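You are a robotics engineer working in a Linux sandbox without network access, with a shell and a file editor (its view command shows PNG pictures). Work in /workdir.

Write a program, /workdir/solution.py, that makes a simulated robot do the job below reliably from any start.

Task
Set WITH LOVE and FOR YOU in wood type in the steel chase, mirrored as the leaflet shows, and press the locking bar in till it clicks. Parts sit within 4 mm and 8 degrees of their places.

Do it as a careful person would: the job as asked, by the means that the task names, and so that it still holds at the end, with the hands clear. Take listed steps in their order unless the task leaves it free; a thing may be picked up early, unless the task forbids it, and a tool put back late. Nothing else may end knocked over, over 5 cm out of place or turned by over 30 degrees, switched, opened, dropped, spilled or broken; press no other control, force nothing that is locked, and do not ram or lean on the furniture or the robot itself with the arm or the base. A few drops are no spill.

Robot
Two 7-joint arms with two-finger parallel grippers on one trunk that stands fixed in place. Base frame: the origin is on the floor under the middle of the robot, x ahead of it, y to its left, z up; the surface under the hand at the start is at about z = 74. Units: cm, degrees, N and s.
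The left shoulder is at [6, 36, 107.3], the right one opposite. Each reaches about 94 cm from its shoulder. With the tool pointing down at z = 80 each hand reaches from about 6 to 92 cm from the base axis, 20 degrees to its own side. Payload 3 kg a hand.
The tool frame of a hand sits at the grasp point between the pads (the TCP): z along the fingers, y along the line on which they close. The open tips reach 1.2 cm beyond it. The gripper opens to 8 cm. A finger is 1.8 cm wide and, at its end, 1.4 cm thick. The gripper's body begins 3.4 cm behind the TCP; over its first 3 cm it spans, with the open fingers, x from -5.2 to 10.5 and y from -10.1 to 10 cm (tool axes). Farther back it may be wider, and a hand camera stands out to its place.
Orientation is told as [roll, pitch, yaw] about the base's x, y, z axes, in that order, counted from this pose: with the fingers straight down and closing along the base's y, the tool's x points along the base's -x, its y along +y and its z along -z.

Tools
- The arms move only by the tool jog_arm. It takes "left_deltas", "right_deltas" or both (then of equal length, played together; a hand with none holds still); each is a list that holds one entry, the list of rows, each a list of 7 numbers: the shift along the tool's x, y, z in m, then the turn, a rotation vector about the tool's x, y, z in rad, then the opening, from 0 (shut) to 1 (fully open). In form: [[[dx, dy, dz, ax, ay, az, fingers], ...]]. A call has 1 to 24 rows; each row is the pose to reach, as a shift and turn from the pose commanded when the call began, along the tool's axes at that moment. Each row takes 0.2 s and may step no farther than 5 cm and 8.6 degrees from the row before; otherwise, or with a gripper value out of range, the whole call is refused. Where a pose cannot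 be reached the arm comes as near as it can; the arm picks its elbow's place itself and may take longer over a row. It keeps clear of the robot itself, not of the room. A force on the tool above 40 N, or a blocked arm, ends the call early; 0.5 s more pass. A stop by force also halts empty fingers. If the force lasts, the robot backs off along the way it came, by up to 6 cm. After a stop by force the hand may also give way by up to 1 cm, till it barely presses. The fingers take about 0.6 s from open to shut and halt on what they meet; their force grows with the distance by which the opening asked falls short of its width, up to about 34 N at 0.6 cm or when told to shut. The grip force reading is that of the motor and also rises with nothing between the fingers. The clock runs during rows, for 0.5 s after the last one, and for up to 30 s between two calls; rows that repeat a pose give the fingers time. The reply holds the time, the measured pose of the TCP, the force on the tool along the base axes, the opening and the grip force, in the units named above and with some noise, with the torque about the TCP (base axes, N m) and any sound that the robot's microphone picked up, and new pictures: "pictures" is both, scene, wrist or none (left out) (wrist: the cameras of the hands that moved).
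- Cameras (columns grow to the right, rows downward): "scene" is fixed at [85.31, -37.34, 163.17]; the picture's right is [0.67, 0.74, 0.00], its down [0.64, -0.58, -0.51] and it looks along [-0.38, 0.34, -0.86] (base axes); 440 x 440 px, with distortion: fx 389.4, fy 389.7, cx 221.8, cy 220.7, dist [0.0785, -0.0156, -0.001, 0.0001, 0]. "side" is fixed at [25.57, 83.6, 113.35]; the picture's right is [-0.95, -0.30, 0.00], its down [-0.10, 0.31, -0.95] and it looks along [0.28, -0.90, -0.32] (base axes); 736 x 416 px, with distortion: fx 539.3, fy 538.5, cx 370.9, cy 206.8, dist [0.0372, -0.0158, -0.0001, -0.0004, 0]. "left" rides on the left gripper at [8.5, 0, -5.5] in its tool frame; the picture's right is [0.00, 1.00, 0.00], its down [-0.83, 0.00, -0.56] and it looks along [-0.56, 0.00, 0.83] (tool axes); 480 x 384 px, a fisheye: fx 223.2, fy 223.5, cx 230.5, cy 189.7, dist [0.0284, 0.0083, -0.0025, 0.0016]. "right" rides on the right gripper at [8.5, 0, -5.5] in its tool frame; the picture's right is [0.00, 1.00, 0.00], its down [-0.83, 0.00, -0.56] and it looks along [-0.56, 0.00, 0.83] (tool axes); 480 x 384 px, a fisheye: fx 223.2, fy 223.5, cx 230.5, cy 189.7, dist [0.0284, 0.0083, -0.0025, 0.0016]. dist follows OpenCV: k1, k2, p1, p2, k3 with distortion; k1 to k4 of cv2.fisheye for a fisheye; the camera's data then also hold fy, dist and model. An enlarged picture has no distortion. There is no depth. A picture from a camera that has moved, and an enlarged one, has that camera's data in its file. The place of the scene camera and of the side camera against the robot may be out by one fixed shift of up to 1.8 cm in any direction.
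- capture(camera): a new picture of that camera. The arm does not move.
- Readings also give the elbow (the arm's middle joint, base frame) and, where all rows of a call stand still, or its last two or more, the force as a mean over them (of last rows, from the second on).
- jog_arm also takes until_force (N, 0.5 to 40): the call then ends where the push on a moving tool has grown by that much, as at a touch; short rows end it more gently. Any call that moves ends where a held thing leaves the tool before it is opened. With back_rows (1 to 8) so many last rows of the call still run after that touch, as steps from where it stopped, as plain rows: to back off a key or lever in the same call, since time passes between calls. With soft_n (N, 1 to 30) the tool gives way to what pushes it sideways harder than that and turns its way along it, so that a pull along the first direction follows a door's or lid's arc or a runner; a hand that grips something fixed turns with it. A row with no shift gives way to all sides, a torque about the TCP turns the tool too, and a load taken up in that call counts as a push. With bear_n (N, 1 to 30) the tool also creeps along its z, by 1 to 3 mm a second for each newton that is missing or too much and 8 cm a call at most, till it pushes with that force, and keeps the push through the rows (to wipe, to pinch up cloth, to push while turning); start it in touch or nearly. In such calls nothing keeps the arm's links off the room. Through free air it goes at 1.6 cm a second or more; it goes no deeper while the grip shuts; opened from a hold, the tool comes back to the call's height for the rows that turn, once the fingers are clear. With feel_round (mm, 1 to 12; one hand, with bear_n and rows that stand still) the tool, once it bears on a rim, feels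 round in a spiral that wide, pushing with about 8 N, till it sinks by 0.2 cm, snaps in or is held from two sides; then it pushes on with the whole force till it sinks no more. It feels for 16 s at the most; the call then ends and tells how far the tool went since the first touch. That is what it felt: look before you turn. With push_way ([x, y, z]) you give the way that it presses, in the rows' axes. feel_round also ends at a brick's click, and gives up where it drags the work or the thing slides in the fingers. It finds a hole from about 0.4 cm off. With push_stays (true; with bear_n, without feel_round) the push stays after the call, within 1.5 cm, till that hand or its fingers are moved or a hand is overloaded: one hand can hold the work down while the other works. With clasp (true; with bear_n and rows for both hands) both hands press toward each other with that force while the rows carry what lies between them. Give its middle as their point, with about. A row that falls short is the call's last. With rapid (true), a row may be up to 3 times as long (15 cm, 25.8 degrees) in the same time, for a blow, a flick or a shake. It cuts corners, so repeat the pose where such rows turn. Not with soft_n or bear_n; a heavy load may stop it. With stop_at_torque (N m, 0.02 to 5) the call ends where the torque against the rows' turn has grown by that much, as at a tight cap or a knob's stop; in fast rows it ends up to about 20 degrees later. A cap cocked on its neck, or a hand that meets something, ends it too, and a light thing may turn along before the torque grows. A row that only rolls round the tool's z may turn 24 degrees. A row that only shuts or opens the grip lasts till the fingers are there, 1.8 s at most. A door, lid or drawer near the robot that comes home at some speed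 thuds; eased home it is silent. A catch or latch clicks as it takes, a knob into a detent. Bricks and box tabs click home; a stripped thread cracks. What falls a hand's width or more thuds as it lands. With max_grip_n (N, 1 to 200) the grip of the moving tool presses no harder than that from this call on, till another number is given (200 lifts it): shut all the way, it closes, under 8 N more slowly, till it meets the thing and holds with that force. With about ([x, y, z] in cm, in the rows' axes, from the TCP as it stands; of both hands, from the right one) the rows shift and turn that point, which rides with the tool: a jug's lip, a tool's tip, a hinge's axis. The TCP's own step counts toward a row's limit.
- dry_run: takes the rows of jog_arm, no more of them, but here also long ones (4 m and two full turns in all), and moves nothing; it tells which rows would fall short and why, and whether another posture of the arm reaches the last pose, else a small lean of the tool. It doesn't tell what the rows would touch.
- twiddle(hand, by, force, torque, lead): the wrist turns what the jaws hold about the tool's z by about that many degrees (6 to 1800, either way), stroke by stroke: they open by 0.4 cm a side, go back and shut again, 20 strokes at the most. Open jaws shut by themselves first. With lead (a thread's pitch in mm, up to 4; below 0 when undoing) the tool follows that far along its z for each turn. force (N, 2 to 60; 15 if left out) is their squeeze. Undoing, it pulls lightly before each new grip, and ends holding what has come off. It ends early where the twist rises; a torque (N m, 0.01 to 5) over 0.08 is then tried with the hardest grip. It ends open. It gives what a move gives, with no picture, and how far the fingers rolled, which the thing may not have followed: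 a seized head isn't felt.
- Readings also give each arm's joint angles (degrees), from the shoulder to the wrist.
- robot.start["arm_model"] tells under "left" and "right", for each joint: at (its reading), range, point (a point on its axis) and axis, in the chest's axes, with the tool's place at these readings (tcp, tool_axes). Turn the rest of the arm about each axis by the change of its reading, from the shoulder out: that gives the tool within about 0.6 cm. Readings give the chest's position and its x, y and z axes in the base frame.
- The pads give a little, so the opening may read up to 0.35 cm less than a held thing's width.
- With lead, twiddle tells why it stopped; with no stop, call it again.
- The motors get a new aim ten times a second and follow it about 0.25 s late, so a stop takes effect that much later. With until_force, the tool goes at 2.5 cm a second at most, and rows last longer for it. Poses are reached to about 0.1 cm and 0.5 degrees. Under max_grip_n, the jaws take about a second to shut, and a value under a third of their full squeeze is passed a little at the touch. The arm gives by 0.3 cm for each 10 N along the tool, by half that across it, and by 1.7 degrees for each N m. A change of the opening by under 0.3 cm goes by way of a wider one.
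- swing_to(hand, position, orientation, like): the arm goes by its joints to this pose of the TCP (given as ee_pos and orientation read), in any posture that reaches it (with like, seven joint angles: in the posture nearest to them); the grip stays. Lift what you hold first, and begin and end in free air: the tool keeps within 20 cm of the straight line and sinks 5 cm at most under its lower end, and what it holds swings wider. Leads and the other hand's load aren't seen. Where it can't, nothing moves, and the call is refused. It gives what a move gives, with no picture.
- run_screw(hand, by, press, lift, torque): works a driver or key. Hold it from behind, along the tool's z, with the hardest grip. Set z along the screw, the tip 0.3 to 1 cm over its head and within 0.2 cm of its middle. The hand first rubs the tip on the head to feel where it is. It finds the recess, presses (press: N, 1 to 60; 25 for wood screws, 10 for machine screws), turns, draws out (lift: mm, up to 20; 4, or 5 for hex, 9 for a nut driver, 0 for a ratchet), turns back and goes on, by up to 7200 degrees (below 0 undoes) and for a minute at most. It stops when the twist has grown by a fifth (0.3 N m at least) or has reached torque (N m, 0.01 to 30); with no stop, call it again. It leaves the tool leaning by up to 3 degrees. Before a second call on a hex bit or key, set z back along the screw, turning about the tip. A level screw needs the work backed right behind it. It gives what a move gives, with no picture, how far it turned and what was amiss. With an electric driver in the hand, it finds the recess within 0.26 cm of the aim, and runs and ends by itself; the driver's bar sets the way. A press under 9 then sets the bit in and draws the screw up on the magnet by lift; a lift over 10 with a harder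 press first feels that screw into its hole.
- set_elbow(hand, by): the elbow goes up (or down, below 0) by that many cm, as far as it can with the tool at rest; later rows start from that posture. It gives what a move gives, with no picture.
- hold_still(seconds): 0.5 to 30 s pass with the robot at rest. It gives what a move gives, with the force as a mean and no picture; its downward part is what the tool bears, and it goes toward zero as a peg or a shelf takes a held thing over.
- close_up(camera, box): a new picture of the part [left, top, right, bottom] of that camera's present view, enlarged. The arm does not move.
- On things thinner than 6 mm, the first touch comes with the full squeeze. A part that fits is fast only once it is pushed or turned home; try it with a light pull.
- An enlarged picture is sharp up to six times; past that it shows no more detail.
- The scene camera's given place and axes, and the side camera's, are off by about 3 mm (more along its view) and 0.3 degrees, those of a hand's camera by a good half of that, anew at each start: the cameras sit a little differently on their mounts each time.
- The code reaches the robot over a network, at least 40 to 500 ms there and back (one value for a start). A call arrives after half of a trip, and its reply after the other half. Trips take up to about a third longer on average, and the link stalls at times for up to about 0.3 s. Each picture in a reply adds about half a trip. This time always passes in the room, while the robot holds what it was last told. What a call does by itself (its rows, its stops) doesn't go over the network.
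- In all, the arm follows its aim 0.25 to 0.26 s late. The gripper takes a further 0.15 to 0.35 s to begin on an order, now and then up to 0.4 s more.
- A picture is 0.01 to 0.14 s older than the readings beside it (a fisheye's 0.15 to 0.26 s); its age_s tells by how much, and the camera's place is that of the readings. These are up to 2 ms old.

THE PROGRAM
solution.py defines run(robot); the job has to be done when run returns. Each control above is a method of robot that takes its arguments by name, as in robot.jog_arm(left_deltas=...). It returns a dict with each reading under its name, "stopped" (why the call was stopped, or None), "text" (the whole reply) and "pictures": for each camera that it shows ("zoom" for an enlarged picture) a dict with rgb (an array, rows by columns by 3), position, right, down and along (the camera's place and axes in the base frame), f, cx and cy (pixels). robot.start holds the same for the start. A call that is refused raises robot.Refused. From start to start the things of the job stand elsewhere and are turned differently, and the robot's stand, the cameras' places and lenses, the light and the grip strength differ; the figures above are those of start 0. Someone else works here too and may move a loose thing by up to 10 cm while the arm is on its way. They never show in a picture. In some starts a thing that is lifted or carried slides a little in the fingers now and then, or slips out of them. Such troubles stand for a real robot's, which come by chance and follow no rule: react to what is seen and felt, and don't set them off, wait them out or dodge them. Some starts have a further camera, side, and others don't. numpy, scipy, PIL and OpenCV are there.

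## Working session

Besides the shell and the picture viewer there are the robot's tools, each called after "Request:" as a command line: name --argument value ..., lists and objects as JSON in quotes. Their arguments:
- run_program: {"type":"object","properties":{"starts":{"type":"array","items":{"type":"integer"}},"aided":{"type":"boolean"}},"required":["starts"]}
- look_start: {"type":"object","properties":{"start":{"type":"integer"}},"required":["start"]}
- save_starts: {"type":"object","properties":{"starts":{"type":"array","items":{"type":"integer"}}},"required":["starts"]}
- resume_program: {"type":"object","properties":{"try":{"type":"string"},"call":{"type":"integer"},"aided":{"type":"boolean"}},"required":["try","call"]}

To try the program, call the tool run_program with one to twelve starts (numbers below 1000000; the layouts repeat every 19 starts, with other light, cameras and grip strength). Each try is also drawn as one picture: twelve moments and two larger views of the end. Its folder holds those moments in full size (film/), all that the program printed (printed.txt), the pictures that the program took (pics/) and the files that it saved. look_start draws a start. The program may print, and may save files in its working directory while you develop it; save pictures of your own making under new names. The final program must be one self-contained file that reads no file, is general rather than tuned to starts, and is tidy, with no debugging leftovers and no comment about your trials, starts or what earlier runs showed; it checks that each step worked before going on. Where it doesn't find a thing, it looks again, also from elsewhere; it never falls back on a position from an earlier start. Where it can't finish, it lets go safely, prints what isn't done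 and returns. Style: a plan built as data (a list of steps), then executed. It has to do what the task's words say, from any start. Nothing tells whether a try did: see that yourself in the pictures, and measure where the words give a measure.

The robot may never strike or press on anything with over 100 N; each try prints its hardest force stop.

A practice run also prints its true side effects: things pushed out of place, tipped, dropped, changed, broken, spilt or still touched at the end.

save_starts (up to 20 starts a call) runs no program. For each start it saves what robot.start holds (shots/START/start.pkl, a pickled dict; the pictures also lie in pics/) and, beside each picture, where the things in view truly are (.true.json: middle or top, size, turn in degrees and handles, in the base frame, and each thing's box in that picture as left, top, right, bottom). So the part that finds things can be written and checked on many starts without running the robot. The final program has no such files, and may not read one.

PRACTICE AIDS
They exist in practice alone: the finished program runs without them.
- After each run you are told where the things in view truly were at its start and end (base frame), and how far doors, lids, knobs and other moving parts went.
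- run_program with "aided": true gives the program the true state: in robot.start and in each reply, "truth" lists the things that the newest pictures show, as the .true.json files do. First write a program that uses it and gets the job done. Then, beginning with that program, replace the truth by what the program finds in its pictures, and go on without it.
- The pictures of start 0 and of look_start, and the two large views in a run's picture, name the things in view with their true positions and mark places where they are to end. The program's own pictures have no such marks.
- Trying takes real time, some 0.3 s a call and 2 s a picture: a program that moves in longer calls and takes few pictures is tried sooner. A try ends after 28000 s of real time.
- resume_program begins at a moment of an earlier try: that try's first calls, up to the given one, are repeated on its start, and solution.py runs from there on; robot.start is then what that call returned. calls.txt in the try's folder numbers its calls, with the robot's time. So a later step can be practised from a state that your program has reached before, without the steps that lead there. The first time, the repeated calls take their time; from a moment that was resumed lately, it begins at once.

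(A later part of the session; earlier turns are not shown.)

Request:
run_program --starts '[331,332,333,334,335,336,337,338,339,340,342,346]'

```text
start 331: the program ran to its end; ended at 2235 s after 1367 calls; force stops 0; side effects: none; picture: runs/032_start331/film.png
truly, at the start (base frame, cm): spacing bar middle [31.4, 2.1, 74.6], turned -88.0 degrees; letter w block middle [60.1, 19.2, 76.1], turned 112.0 degrees; letter i block middle [32.6, -23.8, 75.2], turned -173.0 degrees; letter t block middle [58.5, -42.3, 75.0], turned -17.0 degrees; letter h block middle [65.5, 11.4, 75.1], turned -143.0 degrees; space block middle [65.8, -22.1, 75.0], turned 142.0 degrees; letter l block middle [43.4, -35.8, 76.1], turned -22.0 degrees; letter o block middle [43.4, 7.2, 76.1], turned -14.0 degrees; letter v block middle [45.7, -23.6, 76.1], turned 18.0 degrees; letter e block middle [65.3, -0.1, 75.2], turned -83.0 degrees; heart block middle [31.4, -15.6, 75.2], turned -35.0 degrees; letter f block middle [47.2, -36.5, 76.1], turned 173.0 degrees; letter o block middle [54.1, 24.3, 75.1], turned -66.0 degrees; letter r block middle [33.1, 20.1, 75.0], turned 92.0 degrees; space block middle [66.9, -34.5, 75.0], turned 129.0 degrees; letter y block middle [45.6, 14.4, 76.1], turned 90.0 degrees
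truly, at the end (base frame, cm): spacing bar middle [52.3, -9.5, 75.8], turned -90.0 degrees; letter w block middle [54.4, -17.1, 76.4], turned -90.0 degrees; letter i block middle [54.4, -14.9, 76.4], turned -90.0 degrees; letter t block middle [54.4, -13.2, 76.4], turned -90.0 degrees; letter h block middle [54.4, -11.1, 76.4], turned -90.0 degrees; space block middle [50.1, -9.8, 76.2], turned -90.0 degrees; letter l block middle [54.3, -7.6, 76.4], turned -90.0 degrees; letter o block middle [54.3, -5.4, 76.4], turned -90.0 degrees; letter v block middle [54.3, -3.2, 76.4], turned -90.0 degrees; letter e block middle [54.3, -1.1, 76.4], turned -90.0 degrees; heart block middle [50.2, -1.5, 76.4], turned -90.0 degrees; letter f block middle [50.2, -15.7, 76.4], turned -90.0 degrees; letter o block middle [50.2, -5.9, 76.4], turned 90.0 degrees; letter r block middle [50.2, -11.5, 76.4], turned -90.0 degrees; space block middle [54.3, -9.2, 76.2], turned -90.0 degrees; letter y block middle [50.2, -8.0, 76.4], turned -90.0 degrees
Both lines are set and locked.

start 332: the program ran to its end; ended at 1317 s after 1143 calls; force stops 0; side effects: none; picture: runs/032_start332/film.png
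truly, at the start (base frame, cm): spacing bar middle [42.9, 0.5, 75.5], turned -89.0 degrees; letter w block middle [64.9, -15.0, 75.6], turned 18.0 degrees; letter i block middle [31.7, 11.9, 75.2], turned 79.0 degrees; letter t block middle [32.2, -21.9, 75.3], turned 93.0 degrees; letter h block middle [43.2, 26.1, 76.1], turned -137.0 degrees; space block middle [53.7, -26.5, 75.9], turned 121.0 degrees; letter l block middle [33.1, -27.4, 74.9], turned -110.0 degrees; letter o block middle [49.4, 33.7, 75.1], turned -122.0 degrees; letter v block middle [59.6, -36.1, 75.2], turned 17.0 degrees; letter e block middle [62.3, -3.7, 76.1], turned 174.0 degrees; heart block middle [66.6, -28.6, 75.2], turned 26.0 degrees; letter f block middle [44.5, -16.5, 76.1], turned 167.0 degrees; letter o block middle [65.4, 24.1, 75.2], turned -23.0 degrees; letter r block middle [36.4, 20.2, 76.1], turned -170.0 degrees; space block middle [45.4, -21.1, 75.9], turned -81.0 degrees; letter y block middle [55.0, 16.0, 76.1], turned 118.0 degrees
truly, at the end (base frame, cm): spacing bar middle [52.3, 0.6, 75.8], turned -90.0 degrees; letter w block middle [54.4, -7.1, 76.4], turned -90.0 degrees; letter i block middle [54.4, -4.8, 76.4], turned 90.0 degrees; letter t block middle [54.4, -3.2, 76.4], turned -90.0 degrees; letter h block middle [54.4, -1.1, 76.4], turned -90.0 degrees; space block middle [54.4, 0.7, 76.2], turned -90.0 degrees; letter l block middle [54.4, 2.4, 76.4], turned -90.0 degrees; letter o block middle [50.2, 4.1, 76.4], turned -90.0 degrees; letter v block middle [54.4, 6.7, 76.4], turned -90.0 degrees; letter e block middle [54.4, 8.9, 76.4], turned -90.0 degrees; heart block middle [50.2, 8.8, 76.4], turned -90.0 degrees; letter f block middle [50.2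, -5.7, 76.4], turned -90.0 degrees; letter o block middle [50.2, -3.7, 76.4], turned -90.0 degrees; letter r block middle [50.2, -1.5, 76.4], turned -90.0 degrees; space block middle [50.2, 0.2, 76.2], turned 90.0 degrees; letter y block middle [50.2, 2.0, 76.4], turned -90.0 degrees
Both lines are set and locked.

start 333: the program ran to its end; ended at 1633 s after 1386 calls; force stops 0; side effects: none; picture: runs/032_start333/film.png
truly, at the start (base frame, cm): spacing bar middle [44.5, -2.2, 75.5], turned 93.0 degrees; letter w block middle [33.3, 15.6, 75.2], turned -57.0 degrees; letter i block middle [59.2, -33.6, 75.2], turned -99.0 degrees; letter t block middle [67.3, -26.7, 75.2], turned 7.0 degrees; letter h block middle [57.2, 35.9, 75.2], turned 2.0 degrees; space block middle [32.5, 8.7, 75.0], turned 172.0 degrees; letter l block middle [47.8, -23.5, 76.1], turned 161.0 degrees; letter o block middle [55.3, 13.8, 76.1], turned -18.0 degrees; letter v block middle [36.6, -34.7, 75.2], turned -5.0 degrees; letter e block middle [40.0, 26.1, 76.1], turned -24.0 degrees; heart block middle [33.4, -22.2, 75.2], turned 149.0 degrees; letter f block middle [66.7, -4.5, 75.3], turned 89.0 degrees; letter o block middle [32.6, 28.3, 75.1], turned -165.0 degrees; letter r block middle [65.0, 30.0, 75.0], turned -175.0 degrees; space block middle [61.6, 2.0, 75.9], turned 157.0 degrees; letter y block middle [35.5, 36.4, 75.2], turned 14.0 degrees
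truly, at the end (base frame, cm): spacing bar middle [52.3, 0.5, 75.8], turned 90.0 degrees; letter w block middle [54.4, -7.2, 76.4], turned -90.0 degrees; letter i block middle [54.4, -4.9, 76.4], turned -90.0 degrees; letter t block middle [54.4, -3.3, 76.4], turned -90.0 degrees; letter h block middle [54.4, -1.1, 76.4], turned -90.0 degrees; space block middle [50.2, 0.3, 76.2], turned 90.0 degrees; letter l block middle [54.4, 2.4, 76.4], turned -90.0 degrees; letter o block middle [54.4, 4.4, 76.4], turned -90.0 degrees; letter v block middle [54.4, 6.7, 76.4], turned -90.0 degrees; letter e block middle [54.4, 8.8, 76.4], turned -90.0 degrees; heart block middle [50.2, -7.7, 76.4], turned -89.0 degrees; letter f block middle [50.2, -5.6, 76.4], turned -90.0 degrees; letter o block middle [50.2, 4.2, 76.4], turned -90.0 degrees; letter r block middle [50.1, -1.4, 76.4], turned -90.0 degrees; space block middle [54.4, 0.7, 76.2], turned 90.0 degrees; letter y block middle [50.1, 2.1, 76.4], turned -90.0 degrees
Trouble: the Y slipped out of the fingers.
Trouble: the O slipped out of the fingers.
The catch does not hold the locking bar; it is pressed in again.
Both lines are set and locked.

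start 334: the program ran to its end; ended at 1767 s after 1269 calls; force stops 0; side effects: none; picture: runs/032_start334/film.png
truly, at the start (base frame, cm): spacing bar middle [47.9, -4.5, 75.5], turned -89.0 degrees; letter w block middle [37.4, 7.1, 75.2], turned -31.0 degrees; letter i block middle [48.5, -34.0, 76.1], turned 83.0 degrees; letter t block middle [60.3, -38.8, 75.3], turned -176.0 degrees; letter h block middle [49.5, 22.5, 76.1], turned -126.0 degrees; space block middle [40.7, -21.7, 75.9], turned -74.0 degrees; letter l block middle [53.8, -31.4, 76.1], turned -22.0 degrees; letter o block middle [66.1, 20.7, 76.1], turned -127.0 degrees; letter v block middle [70.0, -20.1, 75.2], turned 15.0 degrees; letter e block middle [37.9, -1.7, 75.2], turned 22.0 degrees; heart block middle [67.1, 6.8, 76.1], turned -162.0 degrees; letter f block middle [67.7, -29.0, 76.1], turned 147.0 degrees; letter o block middle [41.3, 30.6, 75.2], turned -105.0 degrees; letter r block middle [51.8, 31.1, 75.2], turned -159.0 degrees; space block middle [37.8, -26.6, 75.0], turned -143.0 degrees; letter y block middle [72.3, 23.8, 75.2], turned -121.0 degrees
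truly, at the end (base frame, cm): spacing bar middle [57.2, -4.5, 75.8], turned -90.0 degrees; letter w block middle [59.3, -12.1, 76.4], turned -90.0 degrees; letter i block middle [59.3, -9.9, 76.4], turned 90.0 degrees; letter t block middle [59.3, -8.2, 76.4], turned -90.0 degrees; letter h block middle [59.3, -6.1, 76.4], turned -90.0 degrees; space block middle [55.1, -4.7, 76.2], turned 90.0 degrees; letter l block middle [59.3, -2.6, 76.4], turned -90.0 degrees; letter o block middle [55.1, -0.7, 76.4], turned -90.0 degrees; letter v block middle [59.3, 1.7, 76.4], turned -90.0 degrees; letter e block middle [59.3, 3.8, 76.4], turned -90.0 degrees; heart block middle [55.1, -12.7, 76.4], turned -90.0 degrees; letter f block middle [55.1, -10.7, 76.4], turned -90.0 degrees; letter o block middle [55.2, -8.6, 76.4], turned -90.0 degrees; letter r block middle [55.1, -6.4, 76.4], turned -90.0 degrees; space block middle [59.3, -4.3, 76.2], turned -90.0 degrees; letter y block middle [55.1, -2.9, 76.4], turned -90.0 degrees
Trouble: the fingers met something on the way to the O.
Trouble: the space has slid in the fingers.
Trouble: the U has slid in the fingers.
Both lines are set and locked.

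start 335: the program ran to its end; ended at 1984 s after 1384 calls; force stops 0; side effects: none; picture: runs/032_start335/film.png
truly, at the start (base frame, cm): spacing bar middle [47.7, 7.5, 75.5], turned 101.0 degrees; letter w block middle [58.7, 37.2, 75.2], turned -151.0 degrees; letter i block middle [37.3, 2.3, 75.2], turned -56.0 degrees; letter t block middle [50.3, -15.6, 76.1], turned 133.0 degrees; letter h block middle [71.4, 26.2, 75.1], turned 6.0 degrees; space block middle [35.9, -2.0, 75.0], turned 0.0 degrees; letter l block middle [67.6, -17.3, 76.1], turned 135.0 degrees; letter o block middle [70.4, 8.3, 75.2], turned 179.0 degrees; letter v block middle [64.1, -24.4, 76.1], turned 50.0 degrees; letter e block middle [70.7, 4.4, 75.2], turned 80.0 degrees; heart block middle [62.8, -36.8, 75.2], turned 31.0 degrees; letter f block middle [70.6, -5.4, 74.9], turned 46.0 degrees; letter o block middle [37.8, 13.8, 75.2], turned -179.0 degrees; letter r block middle [36.8, 21.7, 75.2], turned 162.0 degrees; space block middle [70.4, -11.7, 75.0], turned 51.0 degrees; letter y block middle [40.9, 26.4, 76.1], turned 35.0 degrees
truly, at the end (base frame, cm): spacing bar middle [57.3, 0.6, 75.8], turned 90.0 degrees; letter w block middle [59.4, -7.1, 76.4], turned -90.0 degrees; letter i block middle [59.4, -4.9, 76.4], turned -90.0 degrees; letter t block middle [59.4, -3.2, 76.4], turned -90.0 degrees; letter h block middle [59.4, -1.1, 76.4], turned -90.0 degrees; space block middle [59.4, 0.7, 76.2], turned 90.0 degrees; letter l block middle [59.3, 2.4, 76.4], turned -90.0 degrees; letter o block middle [55.2, 4.2, 76.4], turned 90.0 degrees; letter v block middle [59.3, 6.7, 76.4], turned -90.0 degrees; letter e block middle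 [59.3, 8.8, 76.4], turned -90.0 degrees; heart block middle [55.2, 8.7, 76.4], turned -90.0 degrees; letter f block middle [55.2, -5.7, 76.4], turned -90.0 degrees; letter o block middle [55.2, -3.7, 76.4], turned -90.0 degrees; letter r block middle [55.2, -1.5, 76.4], turned -90.0 degrees; space block middle [55.2, 0.2, 76.2], turned -90.0 degrees; letter y block middle [55.2, 2.0, 76.4], turned -90.0 degrees
Both lines are set and locked.

start 336: the program ran to its end; ended at 1437 s after 1051 calls; force stops 0; side effects: none; picture: runs/032_start336/film.png
truly, at the start (base frame, cm): spacing bar middle [47.9, -4.5, 75.5], turned -89.0 degrees; letter w block middle [45.4, 21.7, 76.1], turned -136.0 degrees; letter i block middle [61.8, -28.5, 76.1], turned 14.0 degrees; letter t block middle [58.3, -33.2, 76.1], turned 106.0 degrees; letter h block middle [38.0, 27.5, 75.2], turned -147.0 degrees; space block middle [41.6, -40.0, 75.0], turned -36.0 degrees; letter l block middle [70.0, -34.0, 75.2], turned 14.0 degrees; letter o block middle [70.5, 0.5, 75.2], turned 41.0 degrees; letter v block middle [53.3, -21.0, 76.1], turned -24.0 degrees; letter e block middle [50.1, 30.1, 75.2], turned 55.0 degrees; heart block middle [48.6, -17.5, 76.1], turned 77.0 degrees; letter f block middle [45.3, -22.3, 76.1], turned -123.0 degrees; letter o block middle [61.4, 12.3, 76.1], turned -84.0 degrees; letter r block middle [70.9, 22.5, 75.2], turned 122.0 degrees; space block middle [36.1, -33.6, 75.0], turned -76.0 degrees; letter y block middle [37.8, 14.3, 75.2], turned -172.0 degrees
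truly, at the end (base frame, cm): spacing bar middle [57.2, -4.5, 75.8], turned -90.0 degrees; letter w block middle [59.3, -12.2, 76.4], turned -90.0 degrees; letter i block middle [59.3, -9.9, 76.4], turned 90.0 degrees; letter t block middle [59.3, -8.2, 76.4], turned -90.0 degrees; letter h block middle [59.3, -6.1, 76.4], turned -90.0 degrees; space block middle [55.1, -4.7, 76.2], turned 90.0 degrees; letter l block middle [59.3, -2.6, 76.4], turned -90.0 degrees; letter o block middle [55.2, -0.8, 76.4], turned 90.0 degrees; letter v block middle [59.3, 1.7, 76.4], turned -90.0 degrees; letter e block middle [59.3, 3.8, 76.4], turned -90.0 degrees; heart block middle [55.2, 3.7, 76.4], turned -90.0 degrees; letter f block middle [55.2, -10.7, 76.4], turned -90.0 degrees; letter o block middle [59.3, -0.5, 76.4], turned -90.0 degrees; letter r block middle [55.1, -6.4, 76.4], turned -90.0 degrees; space block middle [59.3, -4.2, 76.2], turned 90.0 degrees; letter y block middle [55.2, -2.9, 76.4], turned -90.0 degrees
Trouble: the spacing bar slipped out of the fingers.
Trouble: the L has slid in the fingers.
Both lines are set and locked.

start 337: the program ran to its end; ended at 1579 s after 1064 calls; force stops 0; side effects: none; picture: runs/032_start337/film.png
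truly, at the start (base frame, cm): spacing bar middle [42.9, 0.5, 75.5], turned -89.0 degrees; letter w block middle [33.3, 19.4, 75.2], turned -5.0 degrees; letter i block middle [61.9, 5.7, 76.1], turned 109.0 degrees; letter t block middle [56.4, -37.1, 75.2], turned 158.0 degrees; letter h block middle [47.4, 34.3, 75.1], turned -119.0 degrees; space block middle [38.4, -34.0, 75.0], turned -25.0 degrees; letter l block middle [44.0, -28.7, 76.1], turned 39.0 degrees; letter o block middle [66.3, 26.7, 75.2], turned 153.0 degrees; letter v block middle [69.3, -25.4, 75.2], turned 175.0 degrees; letter e block middle [66.4, -9.5, 75.3], turned -106.0 degrees; heart block middle [32.8, -9.1, 75.2], turned 20.0 degrees; letter f block middle [31.6, 7.7, 75.2], turned 12.0 degrees; letter o block middle [31.5, 0.5, 75.2], turned 108.0 degrees; letter r block middle [36.1, 27.4, 76.1], turned -120.0 degrees; space block middle [39.3, -12.8, 75.9], turned -96.0 degrees; letter y block middle [55.3, 15.2, 76.1], turned -2.0 degrees
truly, at the end (base frame, cm): spacing bar middle [52.3, 0.5, 75.8], turned -90.0 degrees; letter w block middle [54.5, -7.1, 76.4], turned -90.0 degrees; letter i block middle [54.5, -4.9, 76.4], turned -90.0 degrees; letter t block middle [54.5, -3.2, 76.4], turned -90.0 degrees; letter h block middle [54.5, -1.1, 76.4], turned -90.0 degrees; space block middle [50.2, 0.3, 76.2], turned 90.0 degrees; letter l block middle [54.5, 2.3, 76.4], turned -90.0 degrees; letter o block middle [54.4, 4.4, 76.4], turned 90.0 degrees; letter v block middle [54.4, 6.6, 76.4], turned -90.0 degrees; letter e block middle [54.4, 8.8, 76.4], turned -90.0 degrees; heart block middle [50.2, -7.7, 76.4], turned -90.0 degrees; letter f block middle [50.2, -5.7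, 76.4], turned -89.0 degrees; letter o block middle [50.1, 4.3, 76.4], turned 90.0 degrees; letter r block middle [50.2, -1.4, 76.4], turned -90.0 degrees; space block middle [54.5, 0.7, 76.2], turned -90.0 degrees; letter y block middle [50.1, 2.1, 76.4], turned -90.0 degrees
Trouble: the heart is not where it was.
Both lines are set and locked.

start 338: the program ran to its end; ended at 1289 s after 960 calls; force stops 0; side effects: none; picture: runs/032_start338/film.png
truly, at the start (base frame, cm): spacing bar middle [41.9, -11.2, 75.5], turned -89.0 degrees; letter w block middle [60.1, 22.1, 76.1], turned -45.0 degrees; letter i block middle [64.9, -16.5, 74.6], turned -49.0 degrees; letter t block middle [55.5, -38.3, 75.0], turned 104.0 degrees; letter h block middle [43.4, 23.3, 76.1], turned -24.0 degrees; space block middle [39.2, -26.5, 75.9], turned 125.0 degrees; letter l block middle [45.4, -40.9, 75.2], turned 9.0 degrees; letter o block middle [65.4, 12.3, 75.2], turned -118.0 degrees; letter v block middle [31.6, -18.8, 75.2], turned -65.0 degrees; letter e block middle [44.9, 12.6, 76.1], turned 8.0 degrees; heart block middle [36.3, -39.8, 75.2], turned -140.0 degrees; letter f block middle [74.5, -30.6, 75.2], turned 78.0 degrees; letter o block middle [39.7, 31.6, 75.2], turned -90.0 degrees; letter r block middle [54.3, 11.5, 76.1], turned 68.0 degrees; space block middle [39.2, -32.7, 75.9], turned 59.0 degrees; letter y block middle [44.3, 31.3, 75.2], turned -171.0 degrees
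truly, at the end (base frame, cm): spacing bar middle [52.2, -4.5, 75.8], turned -90.0 degrees; letter w block middle [54.3, -12.2, 76.4], turned -90.0 degrees; letter i block middle [54.3, -9.9, 76.4], turned -90.0 degrees; letter t block middle [54.3, -8.2, 76.4], turned -90.0 degrees; letter h block middle [54.3, -6.1, 76.4], turned -90.0 degrees; space block middle [54.3, -4.3, 76.2], turned -90.0 degrees; letter l block middle [54.3, -2.6, 76.4], turned -90.0 degrees; letter o block middle [50.2, -0.8, 76.4], turned -90.0 degrees; letter v block middle [54.3, 1.8, 76.4], turned -90.0 degrees; letter e block middle [54.3, 3.8, 76.4], turned -90.0 degrees; heart block middle [50.2, 3.7, 76.4], turned -90.0 degrees; letter f block middle [50.1, -10.7, 76.4], turned -90.0 degrees; letter o block middle [50.1, -8.6, 76.4], turned 90.0 degrees; letter r block middle [50.1, -6.4, 76.4], turned -90.0 degrees; space block middle [50.1, -4.7, 76.2], turned 90.0 degrees; letter y block middle [50.2, -2.9, 76.4], turned -90.0 degrees
Both lines are set and locked.

start 339: the program ran to its end; ended at 1122 s after 883 calls; force stops 0; side effects: none; picture: runs/032_start339/film.png
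truly, at the start (base frame, cm): spacing bar middle [40.2, -2.3, 75.5], turned 89.0 degrees; letter w block middle [52.7, -14.5, 76.1], turned 176.0 degrees; letter i block middle [34.8, -19.5, 76.1], turned -96.0 degrees; letter t block middle [34.6, -34.1, 75.2], turned -100.0 degrees; letter h block middle [60.7, 12.4, 75.2], turned -51.0 degrees; space block middle [55.1, -24.5, 75.9], turned 161.0 degrees; letter l block middle [48.7, -28.0, 76.1], turned -132.0 degrees; letter o block middle [57.4, -0.4, 76.1], turned -152.0 degrees; letter v block middle [54.6, -36.0, 75.2], turned -123.0 degrees; letter e block middle [31.5, 26.9, 76.1], turned -68.0 degrees; heart block middle [28.4, -11.1, 75.2], turned -44.0 degrees; letter f block middle [27.4, -16.3, 75.2], turned -152.0 degrees; letter o block middle [40.6, 36.9, 75.2], turned -148.0 degrees; letter r block middle [57.0, 28.3, 76.1], turned -113.0 degrees; space block middle [61.5, -21.7, 75.0], turned 3.0 degrees; letter y block middle [62.7, 26.5, 75.2], turned 48.0 degrees
truly, at the end (base frame, cm): spacing bar middle [47.2, 0.6, 75.8], turned 90.0 degrees; letter w block middle [49.3, -7.2, 76.4], turned -90.0 degrees; letter i block middle [49.3, -4.9, 76.4], turned -90.0 degrees; letter t block middle [49.3, -3.3, 76.4], turned -90.0 degrees; letter h block middle [49.3, -1.2, 76.4], turned -90.0 degrees; space block middle [49.3, 0.6, 76.2], turned -90.0 degrees; letter l block middle [49.3, 2.3, 76.4], turned -90.0 degrees; letter o block middle [49.3, 4.4, 76.4], turned -90.0 degrees; letter v block middle [49.3, 6.6, 76.4], turned -90.0 degrees; letter e block middle [49.3, 8.8, 76.4], turned -90.0 degrees; heart block middle [45.1, -7.6, 76.4], turned -90.0 degrees; letter f block middle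 [45.1, -5.6, 76.4], turned -90.0 degrees; letter o block middle [45.1, 4.3, 76.4], turned -90.0 degrees; letter r block middle [45.1, -1.4, 76.4], turned -90.0 degrees; space block middle [45.1, 0.4, 76.2], turned 90.0 degrees; letter y block middle [45.2, 2.1, 76.4], turned -90.0 degrees
Both lines are set and locked.

start 340: the program ran to its end; ended at 1485 s after 1208 calls; force stops 0; side effects: none; picture: runs/032_start340/film.png
truly, at the start (base frame, cm): spacing bar middle [37.9, 0.5, 75.5], turned -89.0 degrees; letter w block middle [61.0, 3.2, 75.3], turned -110.0 degrees; letter i block middle [26.6, -23.0, 75.2], turned -158.0 degrees; letter t block middle [41.1, -22.8, 76.1], turned -57.0 degrees; letter h block middle [28.1, 9.1, 75.2], turned -65.0 degrees; space block middle [36.5, -33.3, 75.0], turned 44.0 degrees; letter l block middle [28.9, -34.3, 75.2], turned 25.0 degrees; letter o block middle [51.5, 37.8, 75.2], turned -59.0 degrees; letter v block middle [52.3, -27.4, 76.1], turned 37.0 degrees; letter e block middle [32.4, -12.4, 76.1], turned -146.0 degrees; heart block middle [36.3, -19.3, 76.1], turned -126.0 degrees; letter f block middle [26.8, -12.0, 75.2], turned 129.0 degrees; letter o block middle [57.8, 11.3, 76.1], turned -123.0 degrees; letter r block middle [37.9, 28.0, 76.1], turned 36.0 degrees; space block middle [28.1, -0.4, 75.0], turned -99.0 degrees; letter y block middle [54.7, 24.3, 76.1], turned 106.0 degrees
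truly, at the end (base frame, cm): spacing bar middle [47.3, 0.5, 75.8], turned -90.0 degrees; letter w block middle [49.3, -7.2, 76.4], turned -90.0 degrees; letter i block middle [49.3, -4.9, 76.4], turned -90.0 degrees; letter t block middle [49.4, -3.3, 76.4], turned -90.0 degrees; letter h block middle [49.4, -1.2, 76.4], turned -90.0 degrees; space block middle [49.4, 0.6, 76.2], turned 90.0 degrees; letter l block middle [49.4, 2.3, 76.4], turned -90.0 degrees; letter o block middle [49.4, 4.3, 76.4], turned -90.0 degrees; letter v block middle [49.4, 6.6, 76.4], turned -90.0 degrees; letter e block middle [49.4, 8.8, 76.4], turned -90.0 degrees; heart block middle [45.2, -7.7, 76.4], turned -90.0 degrees; letter f block middle [45.2, -5.7, 76.4], turned -90.0 degrees; letter o block middle [45.2, 4.3, 76.4], turned -90.0 degrees; letter r block middle [45.2, -1.5, 76.4], turned -90.0 degrees; space block middle [45.1, 0.3, 76.2], turned -90.0 degrees; letter y block middle [45.2, 2.0, 76.4], turned -90.0 degrees
Trouble: the W slipped out of the fingers.
Trouble: the L slipped out of the fingers.
Both lines are set and locked.

start 342: the program ran to its end; ended at 1770 s after 1519 calls; force stops 0; side effects: none; picture: runs/032_start342/film.png
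truly, at the start (base frame, cm): spacing bar middle [52.9, 0.5, 75.5], turned -89.0 degrees; letter w block middle [58.0, 15.4, 76.1], turned -18.0 degrees; letter i block middle [75.6, 1.2, 74.6], turned 73.0 degrees; letter t block middle [63.9, -36.2, 75.2], turned 170.0 degrees; letter h block middle [43.9, 12.5, 75.6], turned 82.0 degrees; space block middle [64.5, -32.9, 74.7], turned -150.0 degrees; letter l block middle [45.6, -15.3, 76.1], turned 113.0 degrees; letter o block middle [51.9, 36.3, 75.2], turned -180.0 degrees; letter v block middle [53.3, -32.3, 75.2], turned 10.0 degrees; letter e block middle [41.8, -2.9, 75.2], turned -118.0 degrees; heart block middle [69.9, -21.0, 76.1], turned -51.0 degrees; letter f block middle [41.5, -10.6, 75.2], turned 56.0 degrees; letter o block middle [61.5, 26.7, 76.1], turned 82.0 degrees; letter r block middle [43.2, 24.6, 75.2], turned -40.0 degrees; space block middle [75.7, -1.7, 75.0], turned 177.0 degrees; letter y block middle [41.7, 7.1, 75.2], turned -62.0 degrees
truly, at the end (base frame, cm): spacing bar middle [62.2, 0.5, 75.8], turned -90.0 degrees; letter w block middle [64.5, -7.1, 76.4], turned -89.0 degrees; letter i block middle [64.5, -4.9, 76.4], turned -89.0 degrees; letter t block middle [64.4, -3.2, 76.4], turned -89.0 degrees; letter h block middle [64.4, -1.1, 76.4], turned -89.0 degrees; space block middle [60.1, 0.2, 76.2], turned 90.0 degrees; letter l block middle [64.3, 2.3, 76.4], turned -89.0 degrees; letter o block middle [60.1, -3.7, 76.4], turned 90.0 degrees; letter v block middle [64.3, 6.6, 76.4], turned -89.0 degrees; letter e block middle [64.3, 8.8, 76.4], turned -90.0 degrees; heart block middle [60.1, -7.7, 76.4], turned -90.0 degrees; letter f block middle [60.1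, -5.7, 76.4], turned -90.0 degrees; letter o block middle [64.3, 4.4, 76.4], turned 91.0 degrees; letter r block middle [60.1, -1.5, 76.4], turned -90.0 degrees; space block middle [64.4, 0.7, 76.2], turned 91.0 degrees; letter y block middle [60.1, 2.0, 76.4], turned -90.0 degrees
Trouble: the space is not where it was.
Trouble: the F has slid in the fingers.
Trouble: the R has slid in the fingers.
The catch does not hold the locking bar; it is pressed in again.
Both lines are set and locked.

start 346: the program ran to its end; ended at 1685 s after 1329 calls; force stops 0; side effects: none; picture: runs/032_start346/film.png
truly, at the start (base frame, cm): spacing bar middle [39.2, -25.1, 74.6], turned 88.0 degrees; letter w block middle [71.4, 24.7, 75.2], turned -151.0 degrees; letter i block middle [43.0, -32.1, 76.1], turned 109.0 degrees; letter t block middle [64.1, -39.8, 75.2], turned -69.0 degrees; letter h block middle [54.9, 11.6, 76.1], turned 10.0 degrees; space block middle [45.5, 11.6, 75.9], turned 100.0 degrees; letter l block middle [44.6, -42.3, 75.2], turned -54.0 degrees; letter o block middle [44.3, 19.8, 76.1], turned -46.0 degrees; letter v block middle [71.0, -23.0, 75.1], turned 10.0 degrees; letter e block middle [70.2, -2.5, 75.2], turned -67.0 degrees; heart block middle [67.2, -11.5, 76.1], turned 114.0 degrees; letter f block middle [71.0, -31.3, 75.2], turned -72.0 degrees; letter o block middle [44.7, 31.6, 75.2], turned -120.0 degrees; letter r block middle [39.1, 10.7, 75.7], turned -56.0 degrees; space block middle [60.4, -33.9, 75.9], turned -56.0 degrees; letter y block middle [61.5, 30.0, 75.2], turned 142.0 degrees
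truly, at the end (base frame, cm): spacing bar middle [57.2, -4.6, 75.8], turned 90.0 degrees; letter w block middle [59.3, -12.2, 76.4], turned -90.0 degrees; letter i block middle [59.3, -10.0, 76.4], turned 90.0 degrees; letter t block middle [59.3, -8.3, 76.4], turned -90.0 degrees; letter h block middle [59.3, -6.2, 76.4], turned -90.0 degrees; space block middle [55.1, -4.8, 76.2], turned 90.0 degrees; letter l block middle [59.3, -2.7, 76.4], turned -90.0 degrees; letter o block middle [59.3, -0.7, 76.4], turned -90.0 degrees; letter v block middle [59.3, 1.6, 76.4], turned -90.0 degrees; letter e block middle [59.3, 3.8, 76.4], turned -90.0 degrees; heart block middle [55.1, 3.7, 76.4], turned -91.0 degrees; letter f block middle [55.0, -10.7, 76.4], turned -90.0 degrees; letter o block middle [55.1, -8.7, 76.4], turned -90.0 degrees; letter r block middle [55.1, -6.5, 76.4], turned -90.0 degrees; space block middle [59.3, -4.4, 76.2], turned 90.0 degrees; letter y block middle [55.1, -3.0, 76.4], turned -90.0 degrees
Trouble: the L has slid in the fingers.
Both lines are set and locked.
```

```bash
cd /workdir; cat t75.py; ls runs/032_start333 runs/032_start333/film | head -40; tail -32 runs/032_start333/calls.txt | cut -c1-220; grep -c -i "snap\|pop" runs/032_start3*/calls.txt
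```

```text
"""top view of the finished form from the last close-ups: t75.py RUN..."""
from dev import *
ims=[]
for run in sys.argv[1:]:
    fs=sorted((f for f in glob.glob(f'runs/{run}/pics/*.png') if '/000_' not in f),key=lambda f:int(f.split('/')[-1].split('_')[0]))
    last=[]
    for f in fs[::-1]:
        if 'zoom' not in f: break
        last.append(f)
    cs=[load(f) for f in last[:18]]
    hits=[]
    for c in cs:
        d=ray(c,c['rgb'].shape[1]/2,c['rgb'].shape[0]/2); hits.append(c['position']+d*(76.3-c['position'][2])/d[2])
    hits=np.array(hits); m=(hits.min(0)+hits.max(0))/2; s=20
    x0,x1,y0,y1=m[0]-4.6,m[0]+7.4,m[1]-11,m[1]+11
    X,Y=np.meshgrid(np.arange(x1,x0,-1/s),np.arange(y1,y0,-1/s),indexing='ij'); out=np.zeros(X.shape+(3,),np.uint8); best=np.full(X.shape,1e9)
    for c,h in zip(cs,hits):
        uv=proj(c,np.stack([X.ravel(),Y.ravel(),np.full(X.size,77.45)],1)).reshape(X.shape+(2,)); H,W=c['rgb'].shape[:2]
        ok=(uv[...,0]>0)&(uv[...,0]<W-1)&(uv[...,1]>0)&(uv[...,1]<H-1); d=np.where(ok,np.hypot(X-h[0],Y-h[1]),1e9)
        im=rect(c,x0,x1,y0,y1,77.45,s); out[d<best]=im[d<best]; best=np.minimum(d,best)
    out=cv2.resize(out[:,:,::-1],(440,240)); cv2.putText(out,run[-3:],(3,14),0,0.5,(0,255,255),1); ims.append(out)
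while len(ims)%3: ims.append(ims[0]*0)
cv2.imwrite('w/a.png',np.vstack([np.hstack(ims[i:i+3]) for i in range(0,len(ims),3)]))
runs/032_start333:
calls.txt
film
film.png
pics
printed.txt
solution.py

runs/032_start333/film:
00_0s.png
01_52s.png
02_100s.png
03_167s.png
04_257s.png
05_396s.png
06_546s.png
07_746s.png
08_918s.png
09_1134s.png
10_1330s.png
11_1633s.png
1355 1610.0 s jog_arm
1356 1611.0 s jog_arm
1357 1611.9 s jog_arm
1358 1613.9 s jog_arm
1359 1615.2 s jog_arm
1360 1617.4 s jog_arm
1361 1620.9 s jog_arm
1362 1621.0 s dry_run
1363 1624.8 s jog_arm
1364 1624.9 s close_up
1365 1625.0 s close_up
1366 1625.2 s close_up
1367 1625.3 s close_up
1368 1625.6 s close_up
1369 1625.7 s close_up
1370 1625.9 s dry_run
1371 1627.0 s jog_arm
1372 1627.1 s close_up
1373 1627.2 s close_up
1374 1627.3 s close_up
1375 1627.5 s close_up
1376 1627.6 s close_up
1377 1627.8 s close_up
1378 1627.9 s dry_run
1379 1629.1 s jog_arm
1380 1629.1 s close_up
1381 1629.3 s close_up
1382 1629.4 s close_up
1383 1629.5 s close_up
1384 1629.7 s close_up
1385 1629.8 s close_up
1386 1633.1 s jog_arm
runs/032_start331/calls.txt:0
runs/032_start332/calls.txt:0
runs/032_start333/calls.txt:0
runs/032_start334/calls.txt:0
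runs/032_start335/calls.txt:0
runs/032_start336/calls.txt:0
runs/032_start337/calls.txt:0
runs/032_start338/calls.txt:0
runs/032_start339/calls.txt:0
runs/032_start340/calls.txt:0
runs/032_start342/calls.txt:0
runs/032_start346/calls.txt:0
```

```bash
cd /workdir; OMP_NUM_THREADS=1 python3 t75.py $(cd runs; ls -d 032_*); for s in 333 342; do echo $s; tail -62 runs/032_start$s/calls.txt | head -38 | awk '{printf "%s:%s:%s ", $1,$2,substr($4,1,3)}'; echo; done
```

```text
333
1325:1569.0:jog 1326:1571.3:jog 1327:1572.3:jog 1328:1573.3:jog 1329:1574.2:jog 1330:1575.4:jog 1331:1576.3:jog 1332:1578.5:jog 1333:1578.7:dry 1334:1582.1:jog 1335:1582.1:clo 1336:1582.2:clo 1337:1582.3:clo 1338:1583.3:jog 1339:1584.3:jog 1340:1585.2:jog 1341:1587.4:jog 1342:1591.6:jog 1343:1592.5:jog 1344:1593.5:jog 1345:1594.4:jog 1346:1598.1:jog 1347:1598.8:jog 1348:1601.0:jog 1349:1602.3:jog 1350:1604.0:jog 1351:1605.2:jog 1352:1606.7:jog 1353:1607.7:jog 1354:1608.8:jog 1355:1610.0:jog 1356:1611.0:jog 1357:1611.9:jog 1358:1613.9:jog 1359:1615.2:jog 1360:1617.4:jog 1361:1620.9:jog 1362:1621.0:dry 
342
1458:1714.2:clo 1459:1714.3:clo 1460:1714.4:clo 1461:1714.6:dry 1462:1715.8:jog 1463:1716.8:jog 1464:1717.7:jog 1465:1720.1:jog 1466:1721.1:jog 1467:1722.2:jog 1468:1723.2:jog 1469:1725.4:jog 1470:1725.7:dry 1471:1725.8:dry 1472:1729.5:jog 1473:1729.6:clo 1474:1729.7:clo 1475:1729.8:clo 1476:1730.9:jog 1477:1731.8:jog 1478:1733.8:jog 1479:1738.0:jog 1480:1739.0:jog 1481:1739.9:jog 1482:1740.9:jog 1483:1744.2:jog 1484:1745.0:jog 1485:1746.4:jog 1486:1747.7:jog 1487:1748.8:jog 1488:1750.5:jog 1489:1751.4:jog 1490:1752.6:jog 1491:1753.8:jog 1492:1756.0:jog 1493:1757.4:jog 1494:1759.6:jog 1495:1759.7:dry 
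```

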